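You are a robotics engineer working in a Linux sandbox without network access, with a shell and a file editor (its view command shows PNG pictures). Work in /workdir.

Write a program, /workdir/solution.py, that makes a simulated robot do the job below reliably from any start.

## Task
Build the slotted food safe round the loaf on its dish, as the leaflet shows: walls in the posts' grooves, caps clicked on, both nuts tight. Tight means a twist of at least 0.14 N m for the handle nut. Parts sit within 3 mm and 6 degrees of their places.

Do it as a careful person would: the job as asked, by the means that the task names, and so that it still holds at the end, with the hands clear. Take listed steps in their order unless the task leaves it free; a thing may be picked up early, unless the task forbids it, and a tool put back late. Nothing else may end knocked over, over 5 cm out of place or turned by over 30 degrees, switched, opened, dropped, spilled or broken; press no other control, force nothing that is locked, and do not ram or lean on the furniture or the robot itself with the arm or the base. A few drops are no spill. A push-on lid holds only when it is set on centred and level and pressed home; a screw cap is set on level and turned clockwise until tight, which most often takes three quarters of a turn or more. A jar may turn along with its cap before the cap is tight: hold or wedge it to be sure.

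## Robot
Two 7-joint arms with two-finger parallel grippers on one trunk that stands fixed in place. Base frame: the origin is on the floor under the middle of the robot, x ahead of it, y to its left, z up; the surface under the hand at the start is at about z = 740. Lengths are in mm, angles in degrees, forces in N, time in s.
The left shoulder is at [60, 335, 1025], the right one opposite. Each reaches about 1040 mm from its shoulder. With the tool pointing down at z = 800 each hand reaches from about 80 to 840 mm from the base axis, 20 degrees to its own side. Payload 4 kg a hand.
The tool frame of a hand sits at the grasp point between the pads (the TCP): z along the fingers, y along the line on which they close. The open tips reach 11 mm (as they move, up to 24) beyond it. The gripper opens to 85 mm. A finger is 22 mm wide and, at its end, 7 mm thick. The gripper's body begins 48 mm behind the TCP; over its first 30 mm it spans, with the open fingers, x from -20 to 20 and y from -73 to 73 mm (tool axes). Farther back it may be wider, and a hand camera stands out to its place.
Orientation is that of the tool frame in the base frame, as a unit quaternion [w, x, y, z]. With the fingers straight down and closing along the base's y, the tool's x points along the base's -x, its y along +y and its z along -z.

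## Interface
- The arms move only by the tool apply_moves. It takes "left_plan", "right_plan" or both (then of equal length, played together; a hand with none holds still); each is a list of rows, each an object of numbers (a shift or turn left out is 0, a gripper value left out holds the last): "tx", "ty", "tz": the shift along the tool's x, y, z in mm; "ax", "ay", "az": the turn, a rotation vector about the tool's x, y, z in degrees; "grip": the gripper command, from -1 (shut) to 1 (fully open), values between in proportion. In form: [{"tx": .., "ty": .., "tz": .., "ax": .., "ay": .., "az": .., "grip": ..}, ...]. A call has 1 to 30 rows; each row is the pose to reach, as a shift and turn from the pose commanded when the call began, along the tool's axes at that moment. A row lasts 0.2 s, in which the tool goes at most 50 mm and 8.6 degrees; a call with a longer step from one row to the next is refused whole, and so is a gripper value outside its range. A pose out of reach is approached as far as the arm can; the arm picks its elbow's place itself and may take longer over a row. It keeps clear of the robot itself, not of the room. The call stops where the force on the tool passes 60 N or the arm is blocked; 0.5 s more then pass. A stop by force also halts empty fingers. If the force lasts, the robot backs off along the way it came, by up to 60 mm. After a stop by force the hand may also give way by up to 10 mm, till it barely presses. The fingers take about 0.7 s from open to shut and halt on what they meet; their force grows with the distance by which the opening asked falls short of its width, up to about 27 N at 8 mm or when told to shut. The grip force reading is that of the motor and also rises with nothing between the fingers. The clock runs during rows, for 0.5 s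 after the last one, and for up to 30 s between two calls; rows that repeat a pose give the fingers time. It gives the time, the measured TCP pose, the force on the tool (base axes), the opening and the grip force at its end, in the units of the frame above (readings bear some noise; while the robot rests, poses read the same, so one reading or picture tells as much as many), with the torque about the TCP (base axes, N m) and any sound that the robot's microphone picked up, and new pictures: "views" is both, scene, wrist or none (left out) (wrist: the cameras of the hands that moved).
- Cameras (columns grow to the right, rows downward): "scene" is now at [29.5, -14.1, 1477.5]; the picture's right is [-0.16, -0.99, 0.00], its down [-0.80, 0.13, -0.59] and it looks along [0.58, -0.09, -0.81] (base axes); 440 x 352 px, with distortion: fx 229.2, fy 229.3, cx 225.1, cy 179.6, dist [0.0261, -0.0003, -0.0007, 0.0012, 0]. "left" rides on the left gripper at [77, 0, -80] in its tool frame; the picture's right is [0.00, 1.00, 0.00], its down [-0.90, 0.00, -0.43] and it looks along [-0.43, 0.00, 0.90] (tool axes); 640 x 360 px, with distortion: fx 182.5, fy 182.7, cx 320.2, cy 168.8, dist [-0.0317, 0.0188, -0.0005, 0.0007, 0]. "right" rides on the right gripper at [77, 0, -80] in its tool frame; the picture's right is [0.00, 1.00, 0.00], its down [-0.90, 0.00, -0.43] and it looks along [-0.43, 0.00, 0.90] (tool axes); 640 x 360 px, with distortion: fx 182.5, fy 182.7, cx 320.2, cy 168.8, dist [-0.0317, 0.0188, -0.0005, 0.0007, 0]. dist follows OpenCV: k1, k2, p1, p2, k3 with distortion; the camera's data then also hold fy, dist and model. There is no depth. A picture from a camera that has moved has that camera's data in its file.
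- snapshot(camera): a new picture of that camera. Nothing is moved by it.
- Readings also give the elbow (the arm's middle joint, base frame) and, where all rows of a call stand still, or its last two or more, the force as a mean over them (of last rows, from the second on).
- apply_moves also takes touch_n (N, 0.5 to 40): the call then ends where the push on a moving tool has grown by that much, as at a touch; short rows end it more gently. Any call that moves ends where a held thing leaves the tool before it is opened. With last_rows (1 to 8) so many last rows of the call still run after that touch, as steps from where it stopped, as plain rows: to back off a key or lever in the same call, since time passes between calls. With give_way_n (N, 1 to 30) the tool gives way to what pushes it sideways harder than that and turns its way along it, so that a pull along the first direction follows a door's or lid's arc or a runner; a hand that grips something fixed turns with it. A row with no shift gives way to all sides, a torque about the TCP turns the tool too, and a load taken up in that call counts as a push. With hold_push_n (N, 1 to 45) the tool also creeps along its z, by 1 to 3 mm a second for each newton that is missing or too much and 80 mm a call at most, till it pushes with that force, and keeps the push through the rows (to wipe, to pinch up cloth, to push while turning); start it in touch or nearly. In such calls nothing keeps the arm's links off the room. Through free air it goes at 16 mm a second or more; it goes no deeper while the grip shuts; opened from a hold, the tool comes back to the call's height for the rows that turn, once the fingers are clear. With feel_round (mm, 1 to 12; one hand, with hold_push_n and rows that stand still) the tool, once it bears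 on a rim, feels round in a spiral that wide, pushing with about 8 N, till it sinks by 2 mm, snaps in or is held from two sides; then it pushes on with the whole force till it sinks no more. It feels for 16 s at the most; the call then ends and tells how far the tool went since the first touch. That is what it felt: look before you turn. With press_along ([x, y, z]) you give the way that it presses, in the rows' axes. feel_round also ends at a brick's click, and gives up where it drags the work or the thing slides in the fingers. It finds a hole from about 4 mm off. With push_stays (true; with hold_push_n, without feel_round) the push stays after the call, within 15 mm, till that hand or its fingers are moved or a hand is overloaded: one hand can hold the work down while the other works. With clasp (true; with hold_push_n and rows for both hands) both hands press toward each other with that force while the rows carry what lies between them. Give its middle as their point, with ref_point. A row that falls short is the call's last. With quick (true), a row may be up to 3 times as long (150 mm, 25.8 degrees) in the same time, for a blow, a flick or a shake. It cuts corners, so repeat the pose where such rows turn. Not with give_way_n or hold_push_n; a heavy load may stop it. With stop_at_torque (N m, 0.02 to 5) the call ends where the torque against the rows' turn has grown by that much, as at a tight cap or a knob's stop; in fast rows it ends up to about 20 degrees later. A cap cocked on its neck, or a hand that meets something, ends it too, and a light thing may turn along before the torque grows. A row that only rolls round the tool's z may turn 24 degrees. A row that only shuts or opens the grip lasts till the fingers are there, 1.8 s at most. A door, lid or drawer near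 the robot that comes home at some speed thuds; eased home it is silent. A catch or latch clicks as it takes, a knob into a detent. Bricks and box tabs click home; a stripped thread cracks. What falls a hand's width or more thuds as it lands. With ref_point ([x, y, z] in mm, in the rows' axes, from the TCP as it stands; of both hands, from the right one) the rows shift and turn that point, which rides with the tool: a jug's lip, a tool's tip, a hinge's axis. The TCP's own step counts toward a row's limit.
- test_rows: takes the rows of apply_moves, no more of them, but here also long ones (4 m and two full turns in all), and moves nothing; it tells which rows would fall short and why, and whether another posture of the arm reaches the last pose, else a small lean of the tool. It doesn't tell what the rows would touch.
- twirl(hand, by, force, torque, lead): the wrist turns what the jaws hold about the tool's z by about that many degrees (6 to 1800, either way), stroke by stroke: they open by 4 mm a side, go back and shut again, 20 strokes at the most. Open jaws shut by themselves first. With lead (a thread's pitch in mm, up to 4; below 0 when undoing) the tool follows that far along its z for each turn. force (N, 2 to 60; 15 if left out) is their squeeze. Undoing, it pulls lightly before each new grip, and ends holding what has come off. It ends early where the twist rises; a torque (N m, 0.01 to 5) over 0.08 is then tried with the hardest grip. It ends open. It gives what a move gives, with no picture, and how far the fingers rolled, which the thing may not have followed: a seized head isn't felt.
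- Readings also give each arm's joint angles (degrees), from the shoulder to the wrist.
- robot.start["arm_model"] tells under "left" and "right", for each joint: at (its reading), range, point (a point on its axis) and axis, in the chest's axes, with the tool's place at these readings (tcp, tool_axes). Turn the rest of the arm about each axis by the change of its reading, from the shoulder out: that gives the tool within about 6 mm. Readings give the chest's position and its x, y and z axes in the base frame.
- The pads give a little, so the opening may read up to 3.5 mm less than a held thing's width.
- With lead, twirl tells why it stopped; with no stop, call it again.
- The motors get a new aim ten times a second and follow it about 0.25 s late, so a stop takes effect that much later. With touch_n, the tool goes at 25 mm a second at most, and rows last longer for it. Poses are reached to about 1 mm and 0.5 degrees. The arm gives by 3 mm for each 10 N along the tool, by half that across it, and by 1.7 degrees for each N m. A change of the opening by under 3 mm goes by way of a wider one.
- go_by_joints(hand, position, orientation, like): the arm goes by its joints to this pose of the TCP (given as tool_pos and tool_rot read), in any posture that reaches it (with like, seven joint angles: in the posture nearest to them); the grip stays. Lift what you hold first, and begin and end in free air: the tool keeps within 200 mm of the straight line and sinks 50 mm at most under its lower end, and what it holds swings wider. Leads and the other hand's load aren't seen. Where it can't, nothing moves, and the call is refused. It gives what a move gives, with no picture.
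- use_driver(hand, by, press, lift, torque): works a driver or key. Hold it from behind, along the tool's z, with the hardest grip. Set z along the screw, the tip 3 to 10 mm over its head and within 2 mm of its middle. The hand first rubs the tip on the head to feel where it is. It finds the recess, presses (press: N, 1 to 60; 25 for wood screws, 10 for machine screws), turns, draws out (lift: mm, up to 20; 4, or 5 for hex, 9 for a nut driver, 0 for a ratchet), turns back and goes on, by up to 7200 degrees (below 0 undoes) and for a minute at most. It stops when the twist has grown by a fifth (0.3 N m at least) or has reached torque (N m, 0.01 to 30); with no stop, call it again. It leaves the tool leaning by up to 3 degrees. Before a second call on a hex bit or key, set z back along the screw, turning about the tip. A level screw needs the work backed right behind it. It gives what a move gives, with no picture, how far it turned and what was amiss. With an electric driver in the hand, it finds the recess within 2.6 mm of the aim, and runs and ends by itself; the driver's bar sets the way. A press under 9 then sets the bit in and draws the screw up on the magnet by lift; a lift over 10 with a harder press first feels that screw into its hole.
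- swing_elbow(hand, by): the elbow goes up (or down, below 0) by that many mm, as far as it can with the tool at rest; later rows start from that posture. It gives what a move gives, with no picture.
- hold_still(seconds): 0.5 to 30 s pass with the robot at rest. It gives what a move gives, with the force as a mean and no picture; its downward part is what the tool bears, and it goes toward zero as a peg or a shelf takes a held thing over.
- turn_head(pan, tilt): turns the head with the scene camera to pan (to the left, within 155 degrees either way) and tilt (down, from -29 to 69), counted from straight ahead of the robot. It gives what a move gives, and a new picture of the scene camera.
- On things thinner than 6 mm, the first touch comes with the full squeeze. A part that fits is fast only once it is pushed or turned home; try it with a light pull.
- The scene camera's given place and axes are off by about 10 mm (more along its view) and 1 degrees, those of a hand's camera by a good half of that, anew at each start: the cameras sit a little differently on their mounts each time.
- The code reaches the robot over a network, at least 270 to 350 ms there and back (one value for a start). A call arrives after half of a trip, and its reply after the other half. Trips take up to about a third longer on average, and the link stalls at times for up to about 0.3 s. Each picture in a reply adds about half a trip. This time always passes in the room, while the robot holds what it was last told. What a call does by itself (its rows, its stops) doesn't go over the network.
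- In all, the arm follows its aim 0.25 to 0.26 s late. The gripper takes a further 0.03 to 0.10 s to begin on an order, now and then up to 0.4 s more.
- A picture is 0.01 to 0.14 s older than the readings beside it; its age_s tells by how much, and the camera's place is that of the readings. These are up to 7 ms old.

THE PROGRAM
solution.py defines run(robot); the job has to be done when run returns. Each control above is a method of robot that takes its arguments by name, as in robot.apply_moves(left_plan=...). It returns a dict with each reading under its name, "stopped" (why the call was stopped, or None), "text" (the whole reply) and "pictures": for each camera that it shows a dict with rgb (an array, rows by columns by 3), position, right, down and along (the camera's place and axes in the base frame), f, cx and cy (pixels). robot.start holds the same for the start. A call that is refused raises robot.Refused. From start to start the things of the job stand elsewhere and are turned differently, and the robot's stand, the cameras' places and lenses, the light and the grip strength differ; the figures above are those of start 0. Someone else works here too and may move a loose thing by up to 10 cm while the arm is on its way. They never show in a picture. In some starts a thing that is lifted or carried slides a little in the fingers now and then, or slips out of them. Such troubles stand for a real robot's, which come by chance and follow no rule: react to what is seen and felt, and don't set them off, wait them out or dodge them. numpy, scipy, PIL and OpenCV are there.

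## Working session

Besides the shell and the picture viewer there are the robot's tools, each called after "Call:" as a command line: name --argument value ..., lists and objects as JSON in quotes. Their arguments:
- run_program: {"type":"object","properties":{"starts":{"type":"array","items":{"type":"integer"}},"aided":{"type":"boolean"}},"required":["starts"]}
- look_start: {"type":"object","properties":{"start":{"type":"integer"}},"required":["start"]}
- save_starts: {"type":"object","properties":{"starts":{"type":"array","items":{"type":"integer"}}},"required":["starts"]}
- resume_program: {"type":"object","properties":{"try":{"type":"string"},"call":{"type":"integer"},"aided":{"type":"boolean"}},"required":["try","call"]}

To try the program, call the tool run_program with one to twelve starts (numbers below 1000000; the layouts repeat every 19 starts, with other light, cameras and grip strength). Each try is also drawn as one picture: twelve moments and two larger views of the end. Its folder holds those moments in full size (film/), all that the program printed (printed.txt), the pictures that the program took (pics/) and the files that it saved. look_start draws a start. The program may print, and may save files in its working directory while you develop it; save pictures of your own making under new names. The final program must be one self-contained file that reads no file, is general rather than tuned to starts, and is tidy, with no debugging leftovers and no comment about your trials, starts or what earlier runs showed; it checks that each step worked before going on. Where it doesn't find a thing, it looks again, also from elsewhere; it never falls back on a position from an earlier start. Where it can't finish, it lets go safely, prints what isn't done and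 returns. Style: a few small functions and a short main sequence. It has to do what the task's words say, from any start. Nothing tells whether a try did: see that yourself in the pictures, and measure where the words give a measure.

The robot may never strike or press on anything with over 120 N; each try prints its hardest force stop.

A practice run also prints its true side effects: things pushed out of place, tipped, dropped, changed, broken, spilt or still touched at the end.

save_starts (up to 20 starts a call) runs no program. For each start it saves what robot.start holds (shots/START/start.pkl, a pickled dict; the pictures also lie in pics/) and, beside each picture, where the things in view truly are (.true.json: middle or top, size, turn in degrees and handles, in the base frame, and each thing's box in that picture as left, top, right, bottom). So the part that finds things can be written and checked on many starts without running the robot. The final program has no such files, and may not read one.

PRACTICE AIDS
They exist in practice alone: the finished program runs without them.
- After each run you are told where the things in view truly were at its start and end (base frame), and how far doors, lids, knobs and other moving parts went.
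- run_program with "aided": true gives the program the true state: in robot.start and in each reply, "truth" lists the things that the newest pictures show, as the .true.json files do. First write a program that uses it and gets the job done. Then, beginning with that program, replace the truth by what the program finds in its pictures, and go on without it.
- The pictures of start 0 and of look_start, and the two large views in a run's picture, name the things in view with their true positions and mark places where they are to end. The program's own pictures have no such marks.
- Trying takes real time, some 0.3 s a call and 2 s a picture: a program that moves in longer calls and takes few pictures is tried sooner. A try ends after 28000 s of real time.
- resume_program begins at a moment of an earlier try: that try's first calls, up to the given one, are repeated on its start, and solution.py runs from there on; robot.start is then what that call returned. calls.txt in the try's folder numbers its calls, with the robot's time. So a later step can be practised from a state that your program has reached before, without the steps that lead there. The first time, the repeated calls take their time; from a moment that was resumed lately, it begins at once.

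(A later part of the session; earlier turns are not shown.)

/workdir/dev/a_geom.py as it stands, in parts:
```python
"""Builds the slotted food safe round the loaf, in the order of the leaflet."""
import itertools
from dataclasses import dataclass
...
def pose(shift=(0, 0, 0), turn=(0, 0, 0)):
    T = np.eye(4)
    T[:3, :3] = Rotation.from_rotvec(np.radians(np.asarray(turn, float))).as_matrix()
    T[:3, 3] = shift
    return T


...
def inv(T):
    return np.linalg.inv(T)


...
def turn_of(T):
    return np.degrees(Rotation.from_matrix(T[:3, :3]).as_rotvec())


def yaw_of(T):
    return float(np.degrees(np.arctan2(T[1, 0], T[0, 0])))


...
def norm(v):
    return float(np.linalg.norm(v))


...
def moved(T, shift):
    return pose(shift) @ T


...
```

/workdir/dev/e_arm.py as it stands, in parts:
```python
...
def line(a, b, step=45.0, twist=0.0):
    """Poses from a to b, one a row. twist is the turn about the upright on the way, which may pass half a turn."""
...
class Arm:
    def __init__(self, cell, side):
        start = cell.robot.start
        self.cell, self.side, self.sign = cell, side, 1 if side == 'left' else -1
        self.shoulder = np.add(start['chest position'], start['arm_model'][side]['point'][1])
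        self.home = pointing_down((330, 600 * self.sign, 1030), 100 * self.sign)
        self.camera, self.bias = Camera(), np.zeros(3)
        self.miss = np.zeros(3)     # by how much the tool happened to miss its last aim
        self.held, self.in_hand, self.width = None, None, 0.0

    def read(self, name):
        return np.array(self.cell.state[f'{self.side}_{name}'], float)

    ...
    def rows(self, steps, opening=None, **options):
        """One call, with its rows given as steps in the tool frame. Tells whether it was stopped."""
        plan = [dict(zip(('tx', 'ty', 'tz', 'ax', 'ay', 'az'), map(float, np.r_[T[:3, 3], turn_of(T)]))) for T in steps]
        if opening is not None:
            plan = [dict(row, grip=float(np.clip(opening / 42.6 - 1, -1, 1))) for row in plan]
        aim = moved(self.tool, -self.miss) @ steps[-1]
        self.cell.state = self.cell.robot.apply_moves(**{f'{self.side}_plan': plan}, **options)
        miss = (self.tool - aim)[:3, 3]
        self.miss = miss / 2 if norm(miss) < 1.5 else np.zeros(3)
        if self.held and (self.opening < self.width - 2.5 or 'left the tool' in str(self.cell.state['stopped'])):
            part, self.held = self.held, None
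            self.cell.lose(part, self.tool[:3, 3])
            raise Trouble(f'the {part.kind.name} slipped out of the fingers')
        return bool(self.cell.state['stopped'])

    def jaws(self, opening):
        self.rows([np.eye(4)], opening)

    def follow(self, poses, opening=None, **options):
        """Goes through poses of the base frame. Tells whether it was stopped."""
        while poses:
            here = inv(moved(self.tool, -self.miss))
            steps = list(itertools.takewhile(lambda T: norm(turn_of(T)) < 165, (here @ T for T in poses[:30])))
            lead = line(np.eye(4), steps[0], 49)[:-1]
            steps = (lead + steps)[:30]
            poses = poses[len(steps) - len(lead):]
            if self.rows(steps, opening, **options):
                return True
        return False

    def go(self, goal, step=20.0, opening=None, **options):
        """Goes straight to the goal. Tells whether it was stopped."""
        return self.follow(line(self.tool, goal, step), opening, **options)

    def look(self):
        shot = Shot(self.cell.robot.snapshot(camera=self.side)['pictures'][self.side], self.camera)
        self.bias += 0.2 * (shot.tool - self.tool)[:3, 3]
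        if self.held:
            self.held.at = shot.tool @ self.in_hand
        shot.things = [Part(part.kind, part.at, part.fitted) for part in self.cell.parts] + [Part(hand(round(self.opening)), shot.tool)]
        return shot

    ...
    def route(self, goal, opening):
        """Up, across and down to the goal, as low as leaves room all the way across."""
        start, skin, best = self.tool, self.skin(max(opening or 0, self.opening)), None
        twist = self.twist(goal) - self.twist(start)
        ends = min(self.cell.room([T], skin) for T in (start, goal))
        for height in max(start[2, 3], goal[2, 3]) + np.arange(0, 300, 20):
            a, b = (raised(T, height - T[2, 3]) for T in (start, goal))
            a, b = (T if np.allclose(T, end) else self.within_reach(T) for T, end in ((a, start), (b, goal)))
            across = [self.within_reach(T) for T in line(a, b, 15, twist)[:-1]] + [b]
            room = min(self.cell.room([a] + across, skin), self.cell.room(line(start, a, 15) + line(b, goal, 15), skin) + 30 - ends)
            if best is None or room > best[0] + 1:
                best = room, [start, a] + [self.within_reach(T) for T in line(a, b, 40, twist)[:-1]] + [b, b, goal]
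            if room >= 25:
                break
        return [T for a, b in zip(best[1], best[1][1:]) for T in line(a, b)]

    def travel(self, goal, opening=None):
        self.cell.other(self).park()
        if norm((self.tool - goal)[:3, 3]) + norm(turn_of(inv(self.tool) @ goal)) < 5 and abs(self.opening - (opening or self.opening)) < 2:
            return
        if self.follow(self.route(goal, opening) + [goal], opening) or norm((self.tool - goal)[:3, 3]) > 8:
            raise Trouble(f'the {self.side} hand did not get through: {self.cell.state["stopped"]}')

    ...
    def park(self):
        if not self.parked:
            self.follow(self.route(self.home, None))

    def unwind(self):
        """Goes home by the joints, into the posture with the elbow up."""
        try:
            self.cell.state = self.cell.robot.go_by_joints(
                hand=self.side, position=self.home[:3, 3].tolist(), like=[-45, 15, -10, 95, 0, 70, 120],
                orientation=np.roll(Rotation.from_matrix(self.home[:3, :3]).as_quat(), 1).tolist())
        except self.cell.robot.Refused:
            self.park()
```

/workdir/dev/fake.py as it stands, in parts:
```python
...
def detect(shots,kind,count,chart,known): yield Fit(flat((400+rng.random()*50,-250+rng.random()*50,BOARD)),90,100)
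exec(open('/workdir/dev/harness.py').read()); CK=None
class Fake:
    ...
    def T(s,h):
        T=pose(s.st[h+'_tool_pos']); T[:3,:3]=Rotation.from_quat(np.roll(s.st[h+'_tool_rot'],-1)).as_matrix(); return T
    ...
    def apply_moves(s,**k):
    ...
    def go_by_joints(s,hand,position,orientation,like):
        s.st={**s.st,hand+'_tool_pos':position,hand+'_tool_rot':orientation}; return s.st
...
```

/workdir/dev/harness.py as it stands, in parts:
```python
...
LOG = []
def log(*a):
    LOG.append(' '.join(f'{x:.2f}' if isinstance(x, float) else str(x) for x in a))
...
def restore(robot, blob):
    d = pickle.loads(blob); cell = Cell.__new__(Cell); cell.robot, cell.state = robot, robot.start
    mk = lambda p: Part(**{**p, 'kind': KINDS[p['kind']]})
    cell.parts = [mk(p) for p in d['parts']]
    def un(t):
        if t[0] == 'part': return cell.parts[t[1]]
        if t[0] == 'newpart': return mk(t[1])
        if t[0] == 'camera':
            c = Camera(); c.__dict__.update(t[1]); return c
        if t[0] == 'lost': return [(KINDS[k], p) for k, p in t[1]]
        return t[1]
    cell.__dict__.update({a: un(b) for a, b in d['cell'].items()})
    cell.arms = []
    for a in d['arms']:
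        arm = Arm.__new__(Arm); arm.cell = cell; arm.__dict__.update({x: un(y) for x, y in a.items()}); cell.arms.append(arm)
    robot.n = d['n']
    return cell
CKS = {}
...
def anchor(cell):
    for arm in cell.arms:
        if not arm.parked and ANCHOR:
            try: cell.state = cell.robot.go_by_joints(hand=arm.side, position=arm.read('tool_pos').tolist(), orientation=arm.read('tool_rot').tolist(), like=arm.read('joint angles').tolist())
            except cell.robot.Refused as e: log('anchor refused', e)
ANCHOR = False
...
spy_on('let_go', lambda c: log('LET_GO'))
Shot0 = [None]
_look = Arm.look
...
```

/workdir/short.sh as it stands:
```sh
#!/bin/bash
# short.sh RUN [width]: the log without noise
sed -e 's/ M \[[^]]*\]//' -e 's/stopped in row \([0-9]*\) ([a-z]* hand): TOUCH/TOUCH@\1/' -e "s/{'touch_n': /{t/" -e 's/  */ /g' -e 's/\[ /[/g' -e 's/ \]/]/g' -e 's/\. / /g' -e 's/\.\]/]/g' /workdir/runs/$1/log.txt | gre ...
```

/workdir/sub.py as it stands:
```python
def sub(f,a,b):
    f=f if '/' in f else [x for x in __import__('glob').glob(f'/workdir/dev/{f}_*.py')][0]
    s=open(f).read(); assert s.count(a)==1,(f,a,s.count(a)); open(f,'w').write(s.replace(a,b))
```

```bash
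cd /workdir; ./short.sh 016_start120 220 | sed -n 95,260p
```

```text
SET_DOWN [573.1 -70 766]
#72 t184 apply r 5 [570.4 -71.4 832.6] F [0.4 0.1 -1.3] op 52.10 13.40 
#73 t185 apply r 2 {t6} [573.9 -69.1 824] F [0 0.6 -1.2] op 52.10 13.30 
#74 t188 apply r 14 {t6} [572.9 -69.2 803] F [0.1 0 -0.3] op 52.10 13.30 TOUCH@13
#75 t190 apply r 4 [573.9 -68.4 849.9] F [0.4 -1.1 0.4] op 70.20 0.20 
SIGHT loaf right 1.00 [573.1 -70 766]
#76 t194 apply r 15 [571.5 -71.7 845.8] F [0.1 -0.8 -0.2] op 70.20 0.10 
#78 t199 apply r 15 [573.4 -69.4 848] F [0.8 -1 -0.1] op 70.20 0.00 
 fit loaf share 0.74 550 shift [0.7 0.1 -0.1] turn [-0.8 -0.5 0.3] at [573.7 -69.9 765.9] yaw 90.24
 fit loaf share 0.75 550 shift [0.7 0.1 -0.1] turn [-0.8 -0.6 0.3] at [573.8 -69.9 765.9] yaw 90.26
 VS loaf [0.6 0.4 -0.1 0.2 0 0] base [1.1 -0 0 -0 0 0]
 fit base share 0.88 478 shift [-0 0.1 0] turn [0 0 -0] at [573.1 -69.9 750] yaw 89.97
 VS loaf [0.6 0.5 -0.1 0.2 0 0] base [1.1 0.1 0 -0 0 0]
#80 t201 go_by r [573.4 -69.4 848] F [0.5 -0.1 -0.2] op 70.20 0.00 
== CK 80 centre wall 236 cpu 22
SIGHT post right 0.29 [387.8 29.7 750]
#81 t205 apply r 11 [389 29.5 873.3] F [-0.1 -0.5 -0.3] op 32.50 0.10 
 fit post share 0.87 124 shift [-0.2 0.4 -0] turn [0 0 0.8] at [387.6 30.1 750] yaw -89.90
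 VS post [0.6 0.1 0.5 0.1 0 0] base [1.1 0.1 0 -0 0 0]
TAKE post right 0.27 grip 0.00 [387.6 30.1 750] tilt 0.00 lean 0.00 -> [75 75 12 0 0 180] lean 0.00
#83 t209 apply r 10 {t6} [385.6 31.5 829.5] F [-0.3 -0.4 -0.1] op 32.50 0.10 
#84 t210 apply r 1 [386 31.6 829.8] F [1.4 0 -1.2] op 19.80 23.00 
#85 t212 apply r 3 [386.9 32.3 869.8] F [0.6 -0.5 -0.2] op 19.80 22.50 
#86 t214 apply r 9 [498.3 4.8 955.4] F [0.1 -1.1 -0.4] op 19.80 23.20 
 fit post share 0.76 103 shift [0.5 -0.1 0] turn [-0.3 -0.3 0] at [499.2 3.2 875.5] yaw -89.73
 fit post share 0.78 101 shift [0.7 0 -0.2] turn [-0.4 -0.6 0.1] at [499.4 3.3 875.3] yaw -89.65
 fit base share 0.99 192 shift [-0.1 0.5 0] turn [0 0 0.1] at [573 -69.4 750] yaw 90.03
#88 t217 apply r 4 {t6} [496.6 6.5 943] F [1 -0.3 0] op 19.80 22.10 
 VS post [1 0.4 0 0.3 0.3 1] base [1 0.6 0 0 0 0]
 off [-0.71 -0.23]
#89 t219 apply r 30 {t6} [496.9 8.3 940.5] F [-0.3 -0.2 -0.1] op 19.80 22.50 TOUCH@5
#90 t229 apply r 3 {'hold_push_n': 10, 'feel_round': 3, 'press_along': [0.004233197995032595, -0.007078003074870189, 0.9999659903752762]} [495.7 5.7 860.1] F [-0.1 0.8 0.3] op 19.80 23.10 the right tool went since the fi
 TEXT right joints allow a turn about the tool's z of: [90.0, -340.0] | the right tool went since the first touch: [-1.3, -2.5, -80.4]
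#91 t232 apply r 11 {t6} [496.1 5.6 841.5] F [0.5 -0.3 -0.2] op 19.80 22.80 TOUCH@10
HEIGHT -0.31 off [-1.21 -1.13]
#92 t234 apply r 4 [495.2 6.1 886.5] F [-0.2 -0.9 0.4] op 33.50 0.10 
 fit base share 0.89 176 shift [-0.9 -0.7 0] turn [0 0 0.2] at [572.1 -70.1 750] yaw 90.22
 fit post share 0.77 113 shift [-0.2 -0.1 -1] turn [-0.1 -0.1 0.1] at [496.6 4.5 761] yaw -89.69
 VS post [0.8 0.6 0.5 -0.8 0 0] base None
#94 t236 go_by r [495.3 6.1 886.4] F [1 -0.4 0.1] op 33.50 0.00 
== CK 94 post wall 304 cpu 24
SIGHT post right 0.32 [387.9 -28.1 750]
#95 t241 apply r 17 [386.8 -29.8 875.2] F [0 0.3 0.2] op 33.50 0.00 
 fit post share 0.84 122 shift [-0.3 0.4 -0] turn [0 0 0.2] at [387.6 -27.7 750] yaw 179.92
 VS post [0.6 0.3 0.5 -0.1 0 0] base None
TAKE post right 0.32 grip 0.00 [387.6 -27.7 750] tilt 0.00 lean 0.00 -> [-75 -75 12 0 0 -0] lean 0.00
#97 t244 apply r 11 {t6} [386.2 -25.9 828.2] F [0.5 0.2 -0.3] op 33.50 0.20 
#98 t246 apply r 1 [386.6 -26.7 828.5] F [0.6 -2.4 0.1] op 19.90 22.70 
#99 t247 apply r 3 [387.7 -24.5 869.1] F [-0.5 0.4 -0.3] op 19.90 23.10 
#100 t252 apply r 18 [646.8 -144.4 950.9] F [0.3 -0.5 -0.4] op 19.90 22.30 
 fit post share 0.82 99 shift [-0.4 0.7 -0.3] turn [0.3 0.2 -0] at [647.1 -144.5 872.5] yaw 90.33
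 fit base share 0.95 117 shift [0.5 0.3 0] turn [0 0 0.1] at [572.6 -69.8 750] yaw 90.30
#102 t254 apply r 3 {t6} [647.4 -144.4 943.8] F [0.1 0.4 0] op 19.90 22.50 
 VS post [0.2 0.2 -0 -0.7 0.4 1] base [0.6 0.2 0 0.3 0 0]
 off [-0.18 -0.36]
#103 t261 apply r 30 {t6} [647.5 -145.3 840.3] F [-0.3 -0.1 1.3] op 19.90 22.80 TOUCH@30
HEIGHT -0.42 off [-0.08 -1.26]
#104 t263 apply r 4 [648.4 -147 884.8] F [0 0.5 0.1] op 33.40 0.00 
 fit base share 0.91 174 shift [1 -1.1 0] turn [0 0 -0.3] at [573.6 -70.8 750] yaw 90.04
 fit post share 0.82 114 shift [-0.1 0 -0.1] turn [-0.1 -0.2 1.3] at [648.6 -145.7 761.9] yaw 91.38
 VS post [0.7 0.2 0.5 -1 0 0] base [0.6 0.2 0 0 0 0]
#106 t265 go_by r [648.4 -147.5 884.8] F [-0.4 -0.9 -0.1] op 33.40 0.10 
== CK 106 post wall 352 cpu 26
SIGHT post right 0.41 [388 -143.8 750]
#107 t268 apply r 12 [386 -141.4 873.9] F [-0.1 0 -0.1] op 33.40 0.10 
 fit post share 0.78 123 shift [-0.3 -0.3 -0] turn [0 0 -0.3] at [387.7 -144.1 750] yaw 0.25
 fit post share 0.77 123 shift [-0.3 -0.2 -0.3] turn [0 0 -0.3] at [387.7 -143.9 749.7] yaw 0.28
 VS post [0.7 -0.1 0.5 0.2 0 0] base [0.6 0.2 0 0 0 0]
TAKE post right 0.41 grip 0.20 [387.7 -144.1 750] tilt 0.00 lean 10.00 -> [-75 75 12 -0 -0 -90] lean 10.00
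#109 t272 apply r 7 [390.1 -143.9 873.7] F [-0.3 0.2 0.4] op 33.40 0.10 
#110 t275 apply r 11 {t6} [385.4 -142.7 829.6] F [0 1.2 0.6] op 33.40 0.00 
#111 t276 apply r 1 [385.7 -142.5 829.9] F [0.5 0.6 -0.1] op 20.00 22.60 
#112 t278 apply r 3 [386.3 -142.3 868.3] F [-0.4 -0.1 0.1] op 20.00 22.90 
#113 t280 apply r 9 [497.8 -142.8 953.2] F [-0.5 -0.4 -0.5] op 20.00 22.90 
 fit post share 0.51 93 shift [0.4 0.4 -0] turn [0.7 -0 0.1] at [498.8 -143.8 873.4] yaw 0.36
 fit post share 0.54 123 shift [4.7 -25.9 4.1] turn [-15.4 -2.5 0.7] at [503.1 -170.1 877.6] yaw 1.25
 fit base share 1.00 102 shift [0.3 -0.3 0] turn [0 0 0] at [573.9 -71.2 750] yaw 90.05
#115 t283 apply r 4 {t6} [498.6 -144.5 945.6] F [0.3 0.1 -0.8] op 20.00 22.70 
 VS post [0.8 -0.5 0.9 -0.6 1 0] base [0.9 -0.2 0 0.1 0 0]
 off [0.49 -0.51]
#116 t290 apply r 30 {t6} [496.7 -144.3 843] F [-0.1 -0.5 -0.2] op 20.00 23.20 TOUCH@30
HEIGHT 1.10 off [-1.41 -0.31]
#117 t292 apply r 4 [496.6 -144.8 889.2] F [0.3 -0.1 0.3] op 33.10 0.10 
 fit base share 0.94 160 shift [-0.2 -0 0] turn [0 0 -0.7] at [573.7 -71.2 750] yaw 89.37
 fit post share 0.82 102 shift [-0.1 -0.2 -1] turn [-0 -0.2 -0.3] at [497.8 -145.6 761] yaw -0.90
 VS post [0.9 0.6 0.5 -1.6 0 0] base [1.7 -0.2 0 -0.6 0 0]
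#119 t293 go_by r [496.6 -145.1 888.8] F [-0.3 -0.2 0] op 33.10 0.00 
== CK 119 post wall 409 cpu 27
SIGHT post right 0.77 [388 -86 750]
#120 t296 apply r 8 [389.8 -82.3 874.5] F [0.6 0.5 0.2] op 33.10 0.10 
 fit post share 0.88 123 shift [-0.3 -0 -0] turn [0 0 -0.8] at [387.7 -86 750] yaw 89.37
 VS post [0.7 0 0.5 -0.6 0 0] base None
TAKE post right 0.81 grip 0.20 [387.7 -86 750] tilt 0.00 lean 10.00 -> [75 -75 12 0 0 90] lean 10.00
#122 t299 apply r 7 [386.2 -86.1 874.9] F [0.1 0.8 0.1] op 33.10 0.00 
#123 t302 apply r 11 {t6} [384.7 -83.8 828] F [0.1 -0.5 0] op 33.10 0.10 
#124 t304 apply r 1 [385.8 -83.9 828.2] F [2.8 -0.3 0.2] op 19.90 22.30 
#125 t305 apply r 3 [386.1 -84.5 867] F [-0.7 0 -0.7] op 19.90 23.00 
#126 t310 apply r 19 [645.4 4.1 954] F [-1 0.2 -0.9] op 19.90 22.60 
 fit post share 0.82 98 shift [0.2 0.7 -0.1] turn [0.4 0.1 0] at [648.3 4.7 875.6] yaw 179.60
 fit base share 0.94 101 shift [-1.5 0.6 0] turn [0 0 0.4] at [572.3 -70.6 750] yaw 89.76
#128 t312 apply r 4 {t6} [645.7 4 942.1] F [-0.4 0.6 -0.7] op 19.90 23.30 
 VS post [0.2 0.6 0.1 -0.4 0.3 1] base None
 off [0.91 0.07]
#129 t319 apply r 30 {t6} [645.7 3.2 840] F [0.8 -0.4 0.2] op 19.90 23.00 TOUCH@30
HEIGHT -0.31 off [0.91 -0.73]
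#130 t321 apply r 4 [646.7 3.3 884.9] F [-0.4 0.3 0.2] op 32.90 0.00 
 fit base share 0.75 156 shift [0.7 -0.6 0] turn [0 0 -0.2] at [572.9 -71.2 750] yaw 89.55
 fit base share 0.71 154 shift [1.1 -0.8 0] turn [0 0 -0.6] at [573.3 -71.5 750] yaw 89.17
 fit post share 0.90 105 shift [0.1 -0.3 -0.5] turn [-0 -0 0.4] at [648.6 2.8 761.5] yaw 179.96
 VS post [0.5 0.2 0.5 -0.5 0 0] base None
#132 t323 go_by r [646.6 3.4 884.6] F [-0.2 0 -0.5] op 32.90 0.10 
== CK 132 post wall 459 cpu 28
SIGHT wall left 0.31 [502.3 269.7 750.1]
#133 t329 apply r 24 [328.2 -601.8 1028.1] F [0.3 -0.9 0] op 32.90 0.10 
#134 t333 apply l 17 [503.3 271.1 877.7] F [0.8 -1 0.5] op 16.20 0.00 
 fit wall share 0.93 105 shift [0.6 0.4 -0] turn [0 -0.3 0.1] at [502.9 270.1 750.1] yaw 90.03
 VS wall [0.6 0.1 0 0 2.3 3] base None
TAKE wall left 0.00 grip 0.00 [502.9 270.1 750.1] tilt 2.31 lean 2.31 -> [0 75 12 0 0 -0] lean 0.00
#136 t336 apply l 5 [508.2 270.4 879.4] F [0 -0.3 -0.1] op 16.20 0.10 
#137 t339 apply l 11 {t6} [507.3 269.4 836.3] F [0.6 -0.4 -0.1] op 16.20 0.20 
#138 t340 apply l 1 [506.5 269.7 836.5] F [-1.3 -0.2 1.4] op 3.30 18.30 
#139 t342 apply l 3 [508.2 269.2 875.2] F [0.4 1.2 -1] op 2.80 18.00 
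#140 t346 apply l 15 [496.4 -69.2 961.6] F [-0.1 -0.5 -1.4] op 2.80 17.80 
 fit wall share 0.84 104 shift [-0.8 -0.1 -0.1] turn [-0 0.5 0] at [495.5 -69.1 874.9] yaw 89.63
 fit base share 0.99 138 shift [-0 -0.4 0] turn [0 0 0.1] at [572.9 -71.7 750] yaw 89.62
#142 t349 apply l 7 {t6} [497.1 -72.6 939.7] F [1 -0.2 0.8] op 2.80 17.80 
 VS wall [-0.2 0.1 3.9 -0.4 0.6 1] base None
 off [-0.8 -1.06]
#143 t350 apply l 28 {t6} [498.2 -72.4 937] F [0.1 -0.5 0.5] op 2.80 17.80 TOUCH@5
#144 t357 apply l 3 {'hold_push_n': 10, 'feel_round': 3, 'press_along': [-0.0041769147443290085, 0.01557541101501229, 0.9998699715237637]} [504.2 -68 931.2] F [-0.2 0.3 -0.3] op 2.80 18.00 stopped in row 3 (left hand): i
 TEXT left joints allow a turn about the tool's z of: [150.0, -250.0] | the left tool went since the first touch: [5.3, 4.2, -5.9] | stopped in row 3 (left hand): it sank and bears again, or is held from two sides; the c
#145 t359 apply l 24 {t6} [504.7 -67.4 929.8] F [0 0.9 -0.6] op 2.80 17.90 TOUCH@3
HEIGHT 81.20 off [6.8 4.14]
#146 t360 apply l 3 [498.1 -72.6 948.8] F [0.3 0.4 -0.4] op 2.80 18.10 
 fit wall share 0.88 104 shift [-0.8 -0.4 -0] turn [-0.9 0.4 -0.2] at [497.5 -72.3 861.9] yaw 89.45
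 fit base share 0.71 189 shift [-0.7 1.2 0] turn [0 0 -0.6] at [572.2 -70.5 750] yaw 89.02
 fit base share 0.71 189 shift [-0.8 1.3 0] turn [0 0 -0.9] at [572.1 -70.3 750] yaw 88.73
#148 t363 apply l 4 {t6} [496.7 -69.9 938.6] F [1.3 0.8 -0.4] op 3.10 17.90 
 VS wall [-1.2 3.3 2.9 -0.5 0.8 7] base None
 off [-0.56 0.68]
#149 t365 apply l 27 {t6} [497.2 -71.4 929.5] F [1.2 -1.3 -0.4] op 3.10 18.10 TOUCH@8
#150 t372 apply l 3 {'hold_push_n': 10, 'feel_round': 3, 'press_along': [0.012817679115964188, 0.02115877179910568, 0.9996939599087479]} [500.4 -60.4 907] F [-0.3 0.3 -0.6] op 3.10 18.10 stopped in row 3 (left hand): it 
 TEXT left joints allow a turn about the tool's z of: [160.0, -260.0] | the left tool went since the first touch: [2.1, 10.8, -21.7] | stopped in row 3 (left hand): it sank and bears again, or is held from two sides; the
#151 t373 apply l 20 {t6} [500.6 -61.4 908.5] F [0.1 -0.7 0.2] op 2.50 17.80 TOUCH@3
HEIGHT 59.85 off [3.34 9.18]
#152 t375 apply l 5 [497.5 -70.5 948.9] F [-0.3 0.6 -0.8] op 2.50 18.20 
 fit wall share 0.47 95 shift [-1.4 -0.3 0.2] turn [-0.7 0.5 -0] at [496.2 -69.3 862.1] yaw 88.83
 fit wall share 0.83 124 shift [1 -23.1 5.7] turn [-20.2 -0.3 -0.2] at [498.5 -92.2 867.6] yaw 88.52
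 fit base share 0.78 201 shift [-1.5 -1.2 0] turn [0 0 0.3] at [570.7 -71.6 750] yaw 89.37
 fit base share 0.76 201 shift [-1.7 -1.3 0] turn [0 0 0.6] at [570.4 -71.8 750] yaw 89.59
#154 t378 apply l 5 {t6} [495 -78 935] F [0.1 -0.3 -0.6] op 2.50 17.90 
 VS wall [0.3 2.3 2 -0.5 20.1 23] base None
 off [-0.31 0.39]
#155 t380 apply l 27 {t6} [496.4 -76.8 928.7] F [0.3 1.4 -1] op 2.50 17.90 TOUCH@7
#156 t390 apply l 3 {'hold_push_n': 10, 'feel_round': 3, 'press_along': [0.3588622845569459, 0.002265504294851811, 0.9333877694789341]} [492.2 -73.7 904.9] F [0.4 0.3 1.6] op 2.50 17.90 stopped in row 3 (left hand): it s
 TEXT left joints allow a turn about the tool's z of: [150.0, -230.0] | the left tool went since the first touch: [-3.8, 3.6, -23.0] | stopped in row 3 (left hand): it sank and bears again, or is held from two sides; the
#157 t391 apply l 21 {t6} [493.5 -74.4 905.5] F [-0.4 0 -1.1] op 2.50 17.80 TOUCH@3
HEIGHT 60.10 off [-1.81 3.99]
#158 t393 apply l 5 [494.2 -77.8 945.4] F [0.2 -0.5 -0.1] op 2.50 18.20 
!! TROUBLE in put the wall does not go in
SET_DOWN [502.9 270.1 750.1]
#159 t397 apply l 15 [503.4 263.1 886.2] F [0.3 0.3 -0.6] op 2.50 18.00 
#160 t398 apply l 2 {t6} [507.3 262.2 879.6] F [-0.6 0.1 0] op 2.50 18.30 
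#161 t401 apply l 19 {t6} [508.1 258.3 861.6] F [-0.3 -1.2 0] op 2.50 18.10 TOUCH@10
#162 t403 apply l 4 [508.8 258.2 906.2] F [0.9 0.4 -0.1] op 15.80 0.00 
LET_GO
```

```bash
cd /workdir; grep '^E' runs/017_start120/log.txt | cut -c1-120; ./short.sh 016_start120 200 | sed -n 260,420p | grep -v '^ fit' | cut -c1-150
```

```text
E start [-0.3 -0.2 -0.2] [ 0.08 -0.24  0.  ] 
E travel 45 3 [ 1.   0.8 -0.4] [-0.08 -0.08  0.  ] 
E   still [ 1.1  0.9 -0.2] [-0.08 -0.08  0.  ] 
E   still5 [ 1.1  0.9 -0.3] [-0.08 -0.08  0.  ] 
E   down [-1.   1.1 -0.3] [-0.08 -0.08  0.  ] 
E   lower [0.1 0.4 0. ] [-0.08 -0.08  0.  ] 
E   lower [1.1 0.4 0.1] [-0.08 -0.08  0.  ] 
E travel 45 3 [-3.9 -1.6 -1.5] [-0.16  0.   -0.08] 
E   still [-3.9 -1.6 -1.6] [-0.16  0.   -0.08] 
E   still5 [-3.9 -1.6 -1.6] [-0.16  0.   -0.08] 
E   down [-0.7  0.  -0.6] [-0.08  0.08 -0.08] 
E   lower [-0.2  0.7  0.9] [-0.16  0.   -0.08] 
E   lower [-0.7 -0.5 -0.2] [-0.08  0.08 -0.08] 
E travel 45 3 [0.1 0.4 0.3] [0.08 0.08 0.25] 
E   down [0.7 1.2 0.4] [0.08 0.08 0.25] 
E   lower [ 0.8 -0.1 -1. ] [0.08 0.08 0.25] 
E   lower [ 0.9 -0.3 -0.4] [0.08 0.08 0.25] 
E travel 45 3 [-1.6  0.4 -2.5] [ 0.08 -0.24  0.  ] 
E   down [-0.4  1.2 -0.4] [ 0.08 -0.24  0.  ] 
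E   lower [-0.7  0.3 -0.5] [ 0.08 -0.08  0.  ] 
E   lower [-0.1  0.  -0.2] [ 0.08 -0.24  0.  ] 
E travel 45 0 [1.5 0.6 2.2] [-0.08  0.08  0.08] 
E   down [ 0.5 -0.1  1.1] [-0.08  0.08  0.08] 
E   lower [ 0.5  0.3 -0.2] [-0.08  0.08  0.08] 
E   lower [0.6 0.2 0.4] [-0.08  0.08  0.08] 
E travel 45 0 [-2.1 -0.4  0.3] [-0.08  0.08 -0.16] 
E   down [0.3 0.2 0.7] [-0.08  0.08 -0.16] 
E   lower [ 1.4 -0.7  0.4] [-0.08  0.08 -0.16] 
E   lower [ 0.4 -0.6 -0.3] [-0.08  0.24 -0.16] 
E travel 25 3 [1.  0.7 0.3] [ 0.16 -0.    0.08] 
E   down [-0.9  0.2 -0.8] [ 0.16 -0.    0.08] 
E   lower [ 0.9 -0.8 -0.5] [ 0.16 -0.    0.08] 
E   lower [0.2 1.1 0. ] [ 0.16 -0.    0.08] 
E travel 25 3 [3.6 0.4 1.3] [ 0.08  0.08 -0.08] 
E   down [ 1.  -0.4 -1.1] [ 0.24  0.24 -0.08] 
E   lower [-0.3 -0.4 -0.9] [ 0.08  0.24 -0.08] 
E   lower [ 0.7  0.7 -1.1] [ 0.08  0.24 -0.08] 
E push [ 1.4 -0.5 -5. ] [ 0.08  0.24 -0.08] 
LET_GO
#163 t405 apply l 5 [507.5 256.6 957.9] F [-0.1 0.4 -0.7] op 21.80 0.10 
#164 t409 apply l 14 [331.5 601.5 1030.4] F [-0.5 0.4 0.3] op 21.80 0.00 
#165 t414 apply r 19 [571.5 -72 1010.6] F [0.8 0.2 -0.2] op 84.90 0.00 
#167 t419 apply r 15 [569.9 -72.1 1009.3] F [-0.9 -0.3 -0.2] op 84.90 0.00 
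#169 t425 apply r 25 [569.8 -70.9 1009.1] F [-1.3 -0.6 0.3] op 84.90 0.00 
SIGHT wall right 0.33 [371.2 269.8 750]
#171 t431 apply r 18 [372.8 268.2 877.5] F [0.5 0 -0.6] op 15.90 0.00 
 VS wall [1.7 -0.6 0 0.6 0 3] base None
TAKE wall right 0.21 grip 0.20 [370.7 269.4 750] tilt 0.00 lean 10.00 -> [0 -75 12 0 0 180] lean 10.00
#173 t434 apply r 6 [366.8 265.7 880] F [0.4 -0.3 0.2] op 15.90 0.10 
#174 t437 apply r 11 {t6} [371.4 269.5 833] F [0 -0.4 0.3] op 15.90 0.10 
#175 t439 apply r 1 [369.2 270.5 834] F [-2.3 -1.5 1.7] op 2.90 18.30 
#176 t440 apply r 3 [369.9 269.5 872.6] F [1 -0.3 0] op 2.90 18.00 
#177 t445 apply r 17 [640.5 -77.7 960.6] F [-0.9 0.5 -0.5] op 2.90 18.10 
#179 t448 apply r 7 {t6} [639.7 -74.8 935.3] F [0.3 -0.4 0.4] op 2.90 17.40 
 VS wall [0.2 0.5 0.6 -0.1 0.3 0] base [2.4 -0.5 0 0 0 0]
 off [-1.28 1.79]
#180 t450 apply r 27 {t6} [641.7 -76.6 931.2] F [-0.4 0.8 0.4] op 2.90 18.00 TOUCH@5
#181 t458 apply r 3 {'hold_push_n': 10, 'feel_round': 3, 'press_along': [-0.1662117936648112, -0.0, 0.9860900768422357]} [640 -68.3 908.7] F [-0.1 0.8
 TEXT right joints allow a turn about the tool's z of: [260.0, -130.0] | the right tool went since the first touch: [-1.5, 8.7, -21.7] | stopped in ro
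#182 t459 apply r 21 {t6} [642 -70.8 909.3] F [0.7 -0.1 -0.9] op 3.30 18.50 TOUCH@3
HEIGHT 63.49 off [1.02 5.79]
#183 t461 apply r 4 [640 -74.9 946.8] F [-0.1 0 -0.2] op 2.70 17.70 
#185 t464 apply r 4 {t6} [641.5 -80.6 933.5] F [0.3 0.8 -0.3] op 2.70 18.20 
 VS wall [0.4 7 -3.2 0 0.2 16] base [0.7 0.8 0 0.4 0 0]
 off [1.19 -0.4]
#186 t466 apply r 26 {t6} [640.1 -80 918.3] F [-0.8 0.3 0.5] op 2.70 17.60 TOUCH@9
#187 t470 apply r 3 {'hold_push_n': 10, 'feel_round': 3, 'press_along': [-0.17189367010134035, -0.005269499397557234, 0.9851014153655402]} [639.6 -76.
 TEXT right joints allow a turn about the tool's z of: [270.0, -130.0] | the right tool went since the first touch: [-1.6, 3.2, -7.4] | stopped in row
#188 t472 apply r 17 {t6} [640.5 -77.7 896.6] F [1.9 -0.7 0] op 3.20 17.60 TOUCH@3
HEIGHT 50.88 off [0.19 2.5]
#189 t474 apply r 5 [640.1 -79.9 947.1] F [-0.2 0.2 -0.2] op 2.70 17.60 
#191 t476 apply r 4 {t6} [639.1 -83.3 934.4] F [0.5 0.2 0.3] op 2.70 18.30 
 VS wall [0.3 8.6 -7.1 0.2 0.6 28] base [0.4 -0.2 0 0.3 0 0]
 off [0.13 0.49]
#192 t479 apply r 27 {t6} [638.2 -83.3 907.1] F [-0.2 -0.1 0] op 2.70 17.90 TOUCH@12
#193 t483 apply r 3 {'hold_push_n': 10, 'feel_round': 3, 'press_along': [-0.18454071224310903, -0.002322901267700378, 0.9828221251348114]} [638.5 -81.
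 TEXT right joints allow a turn about the tool's z of: [270.0, -130.0] | the right tool went since the first touch: [-0.3, 1.8, -7.6] | stopped in row
#194 t485 apply r 18 {t6} [641.4 -80.9 883.3] F [0.8 0.3 0.3] op 3.40 18.10 TOUCH@5
HEIGHT 37.31 off [2.43 2.89]
#195 t487 apply r 4 [639.2 -81.2 929.7] F [0.2 0.8 -0.2] op 16.20 0.10 
 VS wall None base [1.2 -0.2 0 0.1 0 0]
#197 t489 go_by r [639.3 -81.1 929.3] F [-0.1 0 0.3] op 16.20 0.10 
== CK 197 wall wall 780 cpu 31
SIGHT wall left 0.32 [502.9 270.1 777.3]
#198 t494 apply r 21 [326.6 -599.8 1028.5] F [0.8 0.2 0.2] op 16.20 0.00 
#199 t498 apply l 16 [505.9 271 906.4] F [0.8 -0.2 0.2] op 15.80 0.10 
#201 t503 apply l 15 [507.2 270.7 903.1] F [0 0.3 0.2] op 15.80 0.00 
!! TROUBLE in sight the wall is not where it was seen
LET_GO
#203 t506 apply l 5 [505.8 269.7 955.2] F [0.2 0.4 0.5] op 22.10 0.10 
#204 t510 apply l 14 [331 600.3 1029] F [0.5 0.1 0.2] op 22.10 0.10 
#205 t515 apply r 19 [563.3 -79.4 1009.7] F [-0.9 0.2 -0.8] op 85.30 0.20 
#207 t519 apply r 14 [565.2 -81 1011] F [0.2 0 0.5] op 85.30 0.00 
#209 t526 apply r 25 [564.9 -78.6 1010.9] F [0.5 0.2 0.8] op 85.30 0.10 
SIGHT wall left 0.34 [457.4 269.8 750.1]
#211 t531 apply r 18 [328.5 -599.6 1026.2] F [0.6 0.2 0.4] op 85.30 0.00 
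#212 t536 apply l 16 [458.7 269.3 879.8] F [-0.4 -0.7 0.6] op 16.00 0.00 
 VS wall [0.5 -0 0 -0.1 2.6 3] base None
TAKE wall left 0.03 grip 0.00 [457.6 269.9 750.1] tilt 2.56 lean 2.56 -> [0 75 12 0 0 0] lean 0.00
#214 t538 apply l 5 [459.9 271.1 876.3] F [0 0.6 -0.6] op 16.00 0.00 
#215 t541 apply l 10 {t6} [462.9 271 835.9] F [-0.9 0.4 0.5] op 16.00 0.10 
#216 t542 apply l 1 [462 271 836.3] F [-2.8 0.3 0.7] op 3.30 18.40 
#217 t544 apply l 3 [463.5 268.7 877.4] F [0.2 0.7 -0.3] op 2.60 18.00 
#218 t548 apply l 15 [490.6 -70.5 961.7] F [0.1 -0.1 0.1] op 2.60 17.60 
#220 t551 apply l 7 {t6} [489.2 -79.4 935.7] F [-0.5 0.1 -0.5] op 2.60 17.50 
 VS wall [0.1 -0.6 0.4 -0.2 0.6 0] base None
 off [-0.87 -3.17]
#221 t553 apply l 26 {t6} [491.1 -75.9 933.2] F [-0.9 -0.4 -0.5] op 2.60 17.80 TOUCH@5
#222 t565 apply l 3 {'hold_push_n': 10, 'feel_round': 3, 'press_along': [0.000312288242047409, 0.011314443231102304, 0.9999359408734259]} [488.2 -73.7
 TEXT left joints allow a turn about the tool's z of: [160.0, -250.0] | the left tool went since the first touch: [-2.6, 2.7, -79.8]
#223 t567 apply l 7 {t6} [487.7 -73.7 848.1] F [0.1 0.3 1.1] op 2.60 18.40 TOUCH@6
HEIGHT -0.23 off [-2.37 2.53]
#224 t569 apply l 4 [488.7 -74.4 893.4] F [0.3 0 -0.6] op 15.80 0.10 
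 VS wall [1.6 -0.7 0 -0.4 0 0] base None
#226 t571 go_by l [488.7 -74.5 893.4] F [-0.1 0 -0.1] op 15.80 0.00 
== CK 226 wall wall 937 cpu 34
SIGHT wall left 0.30 [412.7 269.7 750.1]
#227 t574 apply l 13 [417.3 270.7 880.5] F [0.7 0 0.7] op 15.80 0.10 
 VS wall [0.4 0.3 0 0.1 2.9 3] base None
TAKE wall left 0.25 grip 0.00 [412.2 270.3 750.1] tilt 2.89 lean 2.89 -> [75 0 12 0 0 90] lean 0.00
#229 t578 apply l 11 {t6} [415.5 269.6 832.7] F [-0.2 -0.3 -0.1] op 15.80 0.00 
#230 t579 apply l 1 [415.6 269.8 832.9] F [0.1 -0.2 0] op 2.70 17.70 
#231 t581 apply l 3 [415.1 269.6 872] F [0.5 0 0.2] op 2.70 17.90 
#232 t585 apply l 18 [571.3 -5.1 960.1] F [0.2 0 -0.5] op 2.70 18.70 
#234 t588 apply l 7 {t6} [568.1 -3.7 931.8] F [0.2 0.3 -1] op 2.70 18.30 
 VS wall [0.3 -0.4 -0.1 -0.2 0.4 1] base None
 off [-0.82 0.92]
#235 t590 apply l 26 {t6} [569.2 -4.7 929] F [0.3 0 -0.9] op 2.70 17.90 TOUCH@6
#236 t596 apply l 3 {'hold_push_n': 10, 'feel_round': 3, 'press_along': [0.005827326484159705, -0.006163057228103063, 0.9999640288488635]} [576.5 -5.2
 TEXT left joints allow a turn about the tool's z of: [230.0, -150.0] | the left tool went since the first touch: [6.5, 0.1, -15.6] | stopped in row 3
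#237 t597 apply l 20 {t6} [576.6 -5.8 910] F [0.7 -1 -1] op 2.70 18.10 TOUCH@3
HEIGHT 65.07 off [7.68 -1.18]
#238 t599 apply l 4 [569.2 -3.5 944.8] F [-0.6 -0.1 0.8] op 2.70 18.20 
#240 t601 apply l 4 {t6} [565 -4.8 933.9] F [0.4 0.2 -0.4] op 2.70 18.30 
 VS wall [5.7 -1.1 -2.4 0.3 1.3 14] base None
 off [0.3 -1.41]
#241 t604 apply l 27 {t6} [564.4 -3.2 926.5] F [0.8 0.1 1] op 2.70 18.30 TOUCH@7
#242 t609 apply l 3 {'hold_push_n': 10, 'feel_round': 3, 'press_along': [-0.015998574701553112, 0.0005124668573070066, 0.9998718832856732]} [567.9 -2.
 TEXT left joints allow a turn about the tool's z of: [230.0, -160.0] | the left tool went since the first touch: [3.6, 0.0, -28.5] | stopped in row 3
#243 t610 apply l 18 {t6} [566.6 -1.9 897.1] F [-1.3 1.4 -0.1] op 3.30 17.80 TOUCH@3
HEIGHT 52.12 off [1.9 1.49]
#244 t612 apply l 5 [563.5 -4 945.7] F [-0.4 -0.2 -0.2] op 2.90 17.90 
#246 t615 apply l 4 {t6} [560 -1.7 933.2] F [0 0 -0.4] op 2.90 17.70 
 VS wall [8.9 -1.2 -5.6 1.3 2.2 28] base None
 off [0.43 -0.14]
#247 t618 apply l 27 {t6} [561.5 0.2 899] F [-1.6 1.5 -0.1] op 3.20 17.30 TOUCH@13
#248 t621 apply l 3 {'hold_push_n': 10, 'feel_round': 3, 'press_along': [-0.04794456109868949, 0.0031526671564143264, 0.9988450228893644]} [564 -0.2 8
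 TEXT left joints allow a turn about the tool's z of: [240.0, -170.0] | the left tool went since the first touch: [1.8, 0.1, -5.0] | stopped in row 3 
#249 t623 apply l 16 {t6} [563.9 0.3 890.1] F [-0.2 1.5 0.8] op 3.20 18.10 TOUCH@2
HEIGHT 45.20 off [4.33 1.86]
#250 t625 apply l 6 [558.3 -2.9 945.1] F [-0.6 0.7 0.6] op 3.20 17.20 
!! TROUBLE in put the wall does not go in
SET_DOWN [412.2 270.3 750.1]
#251 t629 apply l 19 [415.3 272.3 886.7] F [-0.7 0 0.1] op 3.20 17.90 
#252 t631 apply l 2 {t6} [417.2 272.2 879.4] F [-0.9 -0.3 -0.4] op 3.20 17.60 
#253 t634 apply l 19 {t6} [417.4 274.3 854.4] F [-1 0 0.5] op 3.20 17.80 TOUCH@11
#254 t636 apply l 4 [418.2 273.3 899.8] F [-1 -0.1 -0.9] op 15.80 0.10 
LET_GO
#255 t638 apply l 5 [417.8 273.6 949.8] F [0.2 -0.5 0.3] op 21.70 0.10 
#256 t642 apply l 13 [333 602 1026.2] F [-0.7 0 0.2] op 21.70 0.10 
#257 t646 apply r 19 [557.5 -76.9 1010.7] F [-0.2 0.1 -0.6] op 85.30 0.10 
#259 t651 apply r 15 [560.5 -77.3 1010] F [-0.1 -0.3 0.3] op 85.30 0.10 
#261 t657 apply r 25 [560.8 -77 1009.8] F [0.3 0.1 0.2] op 85.30 0.00 
```

```bash
cd /workdir; cp -r dev dev_old2; cat > /tmp/ed1.py <<'EOF'
from sub import sub
sub('a', '''def yaw_of(T):''', '''def as_row(T):
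    return np.r_[T[:3, 3], turn_of(T)]


def yaw_of(T):''')
sub('e', '''        self.miss = np.zeros(3)     # by how much the tool happened to miss its last aim
''', '''        self.aim = self.tool        # the pose last commanded, which the tool misses anew with each move
        self.adrift = False         # whether that is only a guess
''')
sub('e', '''        plan = [dict(zip(('tx', 'ty', 'tz', 'ax', 'ay', 'az'), map(float, np.r_[T[:3, 3], turn_of(T)]))) for T in steps]
        if opening is not None:
            plan = [dict(row, grip=float(np.clip(opening / 42.6 - 1, -1, 1))) for row in plan]
        aim = moved(self.tool, -self.miss) @ steps[-1]
        self.cell.state = self.cell.robot.apply_moves(**{f'{self.side}_plan': plan}, **options)
        miss = (self.tool - aim)[:3, 3]
        self.miss = miss / 2 if norm(miss) < 1.5 else np.zeros(3)
''', '''        rows = np.array([as_row(T) for T in steps])
        grip = {} if opening is None else {'grip': float(np.clip(opening / 42.6 - 1, -1, 1))}
        plan = [dict(zip(('tx', 'ty', 'tz', 'ax', 'ay', 'az'), row.tolist()), **grip) for row in rows]
        self.cell.state = self.cell.robot.apply_moves(**{f'{self.side}_plan': plan}, **options)
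        self.reckon(rows, 'hold_push_n' in options)
''')
sub('e', '''    def jaws(self, opening):''', '''    def reckon(self, rows, pushed):
        """Works out which pose is commanded after a call."""
        way = np.linspace(np.r_[np.zeros((1, 6)), rows[:-1]], rows, 50).reshape(-1, 6)
        misses = np.linalg.norm(way - as_row(inv(self.aim) @ self.tool), axis=1)
        last = misses.argmin() if self.cell.state['stopped'] and not pushed else -1
        self.aim = self.aim @ pose(way[last, :3], way[last, 3:])
        if pushed:
            self.aim, self.adrift = moved(self.aim, (self.tool - self.aim)[:3, 3]), True
        elif misses[last] > 9:
            self.aim, self.adrift = self.tool, True

    def jaws(self, opening):''')
sub('e', '''            here = inv(moved(self.tool, -self.miss))
            steps = list(itertools.takewhile(lambda T: norm(turn_of(T)) < 165, (here @ T for T in poses[:30])))''',
'''            steps = list(itertools.takewhile(lambda T: norm(turn_of(T)) < 165, inv(self.aim) @ np.array(poses[:30])))''')
sub('e', '''        return self.follow(line(self.tool, goal, step), opening, **options)''', '''        return self.follow(line(self.aim, goal, step), opening, **options)''')
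sub('e', '''        self.bias += 0.2 * (shot.tool - self.tool)[:3, 3]
''', '''        shift = 0.2 * (shot.tool - self.tool)[:3, 3]
        self.bias, self.aim = self.bias + shift, moved(self.aim, shift)
''')
sub('e', '''        start, skin, best = self.tool, self.skin''', '''        start, skin, best = self.aim, self.skin''')
sub('e', '''        if norm((self.tool - goal)[:3, 3]) + norm(turn_of(inv(self.tool) @ goal)) < 5 and abs(self.opening - (opening or self.opening)) < 2:
            return
''', '''        if self.adrift and not self.held:
            self.by_joints(self.tool, self.read('joint angles').tolist())
        if norm(as_row(inv(self.aim) @ goal)) < 4 and abs(self.opening - (opening or self.opening)) < 2:
            return
''')
sub('e', '''    def unwind(self):
        """Goes home by the joints, into the posture with the elbow up."""
        try:
            self.cell.state = self.cell.robot.go_by_joints(
                hand=self.side, position=self.home[:3, 3].tolist(), like=[-45, 15, -10, 95, 0, 70, 120],
                orientation=np.roll(Rotation.from_matrix(self.home[:3, :3]).as_quat(), 1).tolist())
        except self.cell.robot.Refused:
            self.park()
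''', '''    def by_joints(self, goal, like):
        """Goes to the goal by the joints, in the posture nearest to those angles, if it can."""
        with contextlib.suppress(self.cell.robot.Refused):
            self.cell.state = self.cell.robot.go_by_joints(hand=self.side, position=(goal[:3, 3] - self.bias).tolist(), like=like,
                                                           orientation=np.roll(Rotation.from_matrix(goal[:3, :3]).as_quat(), 1).tolist())
            self.aim, self.adrift = goal, False

    def unwind(self):
        """Goes home, into the posture with the elbow up."""
        self.by_joints(self.home, [-45, 15, -10, 95, 0, 70, 120])
        self.park()
''')
sub('a', 'import itertools', 'import contextlib\nimport itertools')
sub('/workdir/dev/harness.py', '''            try: cell.state = cell.robot.go_by_joints(hand=arm.side, position=arm.read('tool_pos').tolist(), orientation=arm.read('tool_rot').tolist(), like=arm.read('joint angles').tolist())
            except cell.robot.Refused as e: log('anchor refused', e)''', '''            arm.by_joints(arm.tool, arm.read('joint angles').tolist())''')
sub('/workdir/dev/harness.py', '''cell.arms.append(arm)
''', '''cell.arms.append(arm)
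        if 'aim' not in a and robot.start: arm.aim, arm.adrift = arm.tool, True
''')
sub('/workdir/dev/harness.py', '''Shot0 = [None]''', '''_reckon = Arm.reckon
def reckon(self, *a):
    was = self.aim @ pose(a[0][-1, :3], a[0][-1, 3:])
    _reckon(self, *a); i = max(i for i in range(len(LOG) - 3, len(LOG)) if i >= 0 and LOG[i][0] == '#')
    LOG[i] += f' e {(self.tool - (was if a[1] else self.aim))[:3, 3].round(1)} {norm(turn_of(inv(self.aim) @ self.tool)):.1f}'
Arm.reckon = reckon
Shot0 = [None]''')
EOF
PYTHONPATH=/workdir python3 /tmp/ed1.py; grep -n "arm.tool" dev/h_steps.py | wc -l; cat sub.py; cat dev/fake.py | head -80
```

```text
19
def sub(f,a,b):
    f=f if '/' in f else [x for x in __import__('glob').glob(f'/workdir/dev/{f}_*.py')][0]
    s=open(f).read(); assert s.count(a)==1,(f,a,s.count(a)); open(f,'w').write(s.replace(a,b))
exec(open('/workdir/dev/t12.py').read().split("if __name__")[0])
n=int(sys.argv[1]); FAIL=float(sys.argv[2]) if sys.argv[2:] else 0
c0=make(n); tumble(c0,n); rng=np.random.default_rng(int(sys.argv[3]) if sys.argv[3:] else 0)
def fit(shots,kind,T,*a,**k): return Fit(T.copy(),0 if rng.random()<FAIL/3 else 90,100)
def fit_tumbled(shots,kind,T):
    t=tilt_of(T)
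    return Fit(kind.resting(flat(T[:3,3]),BOARD) if 1<t<25 else T,90,100)
def detect(shots,kind,count,chart,known): yield Fit(flat((400+rng.random()*50,-250+rng.random()*50,BOARD)),90,100)
exec(open('/workdir/dev/harness.py').read()); CK=None
class Fake:
    class Refused(Exception): pass
    def __init__(s):
        s.start=c0.robot.start; s.st={k:v for k,v in s.start.items() if k!='truth'}; s.st['text']=''; s.st['stopped']=None; s.k=0; s.t=0
    def T(s,h):
        T=pose(s.st[h+'_tool_pos']); T[:3,:3]=Rotation.from_quat(np.roll(s.st[h+'_tool_rot'],-1)).as_matrix(); return T
    def set(s,h,T): s.st={**s.st,h+'_tool_pos':T[:3,3].tolist(),h+'_tool_rot':np.roll(Rotation.from_matrix(T[:3,:3]).as_quat(),1).tolist(),'time_s':s.t}
    def apply_moves(s,**k):
        h='left' if 'left_plan' in k else 'right'; rows=k[h+'_plan']; assert 1<=len(rows)<=30; prev=np.eye(4); s.t+=.85+.2*len(rows)
        for r in rows:
            P=pose([r[a] for a in('tx','ty','tz')],[r[a] for a in('ax','ay','az')]); d=vec(inv(prev)@P); prev=P
            assert norm(d[:3])<=50 and (norm(d[3:])<=8.6 or norm(d[:5])<1e-6 and abs(d[5])<=24),d
        s.set(h,s.T(h)@P); s.st['stopped']=None; s.st['heard']='snap'
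        if 'grip' in r:
            o=(r['grip']+1)*42.6; near=[p for p in c0.parts if p.kind in KIT and p.distance(carry(s.T(h),[[0,0,15]]))<6]
            if near and o<s.st[h+'_opening']: o=max(o,GRIPS[min(near,key=lambda p:(not p.fitted and 0,p.distance(carry(s.T(h),[[0,0,18]])))).kind][0].width)
            s.st[h+'_opening']=o
        if 'stop_at_torque' in k:
            s.k+=1
            if s.k%20==0: s.st['stopped']='torque'; s.st[h+'_wrist_torque']=[0,0,.22]
        if rng.random()<FAIL/5: s.st['stopped']='the held thing left the tool'
        return s.st
    def go_by_joints(s,hand,position,orientation,like):
        s.st={**s.st,hand+'_tool_pos':position,hand+'_tool_rot':orientation}; return s.st
    def snapshot(s,camera):
        P=s.T(camera)@HAND_CAMERA; s.t+=.5
        return {**s.st,'pictures':{camera:{**s.start['pictures'][camera],'position':P[:3,3],'right':P[:3,0],'down':P[:3,1],'along':P[:3,2]}}}
spy=Spy(Fake()); c0.robot=spy; spy.cell=c0; T0=time.time()
Cell.survey=lambda c:[a.unwind() for a in c.arms]
experiment(c0); print('t',spy.r.t,'calls',spy.n,'pics',len(spy.pics),'cpu',time.process_time()); open('/tmp/fake.log','w').write('\n'.join(LOG))
```

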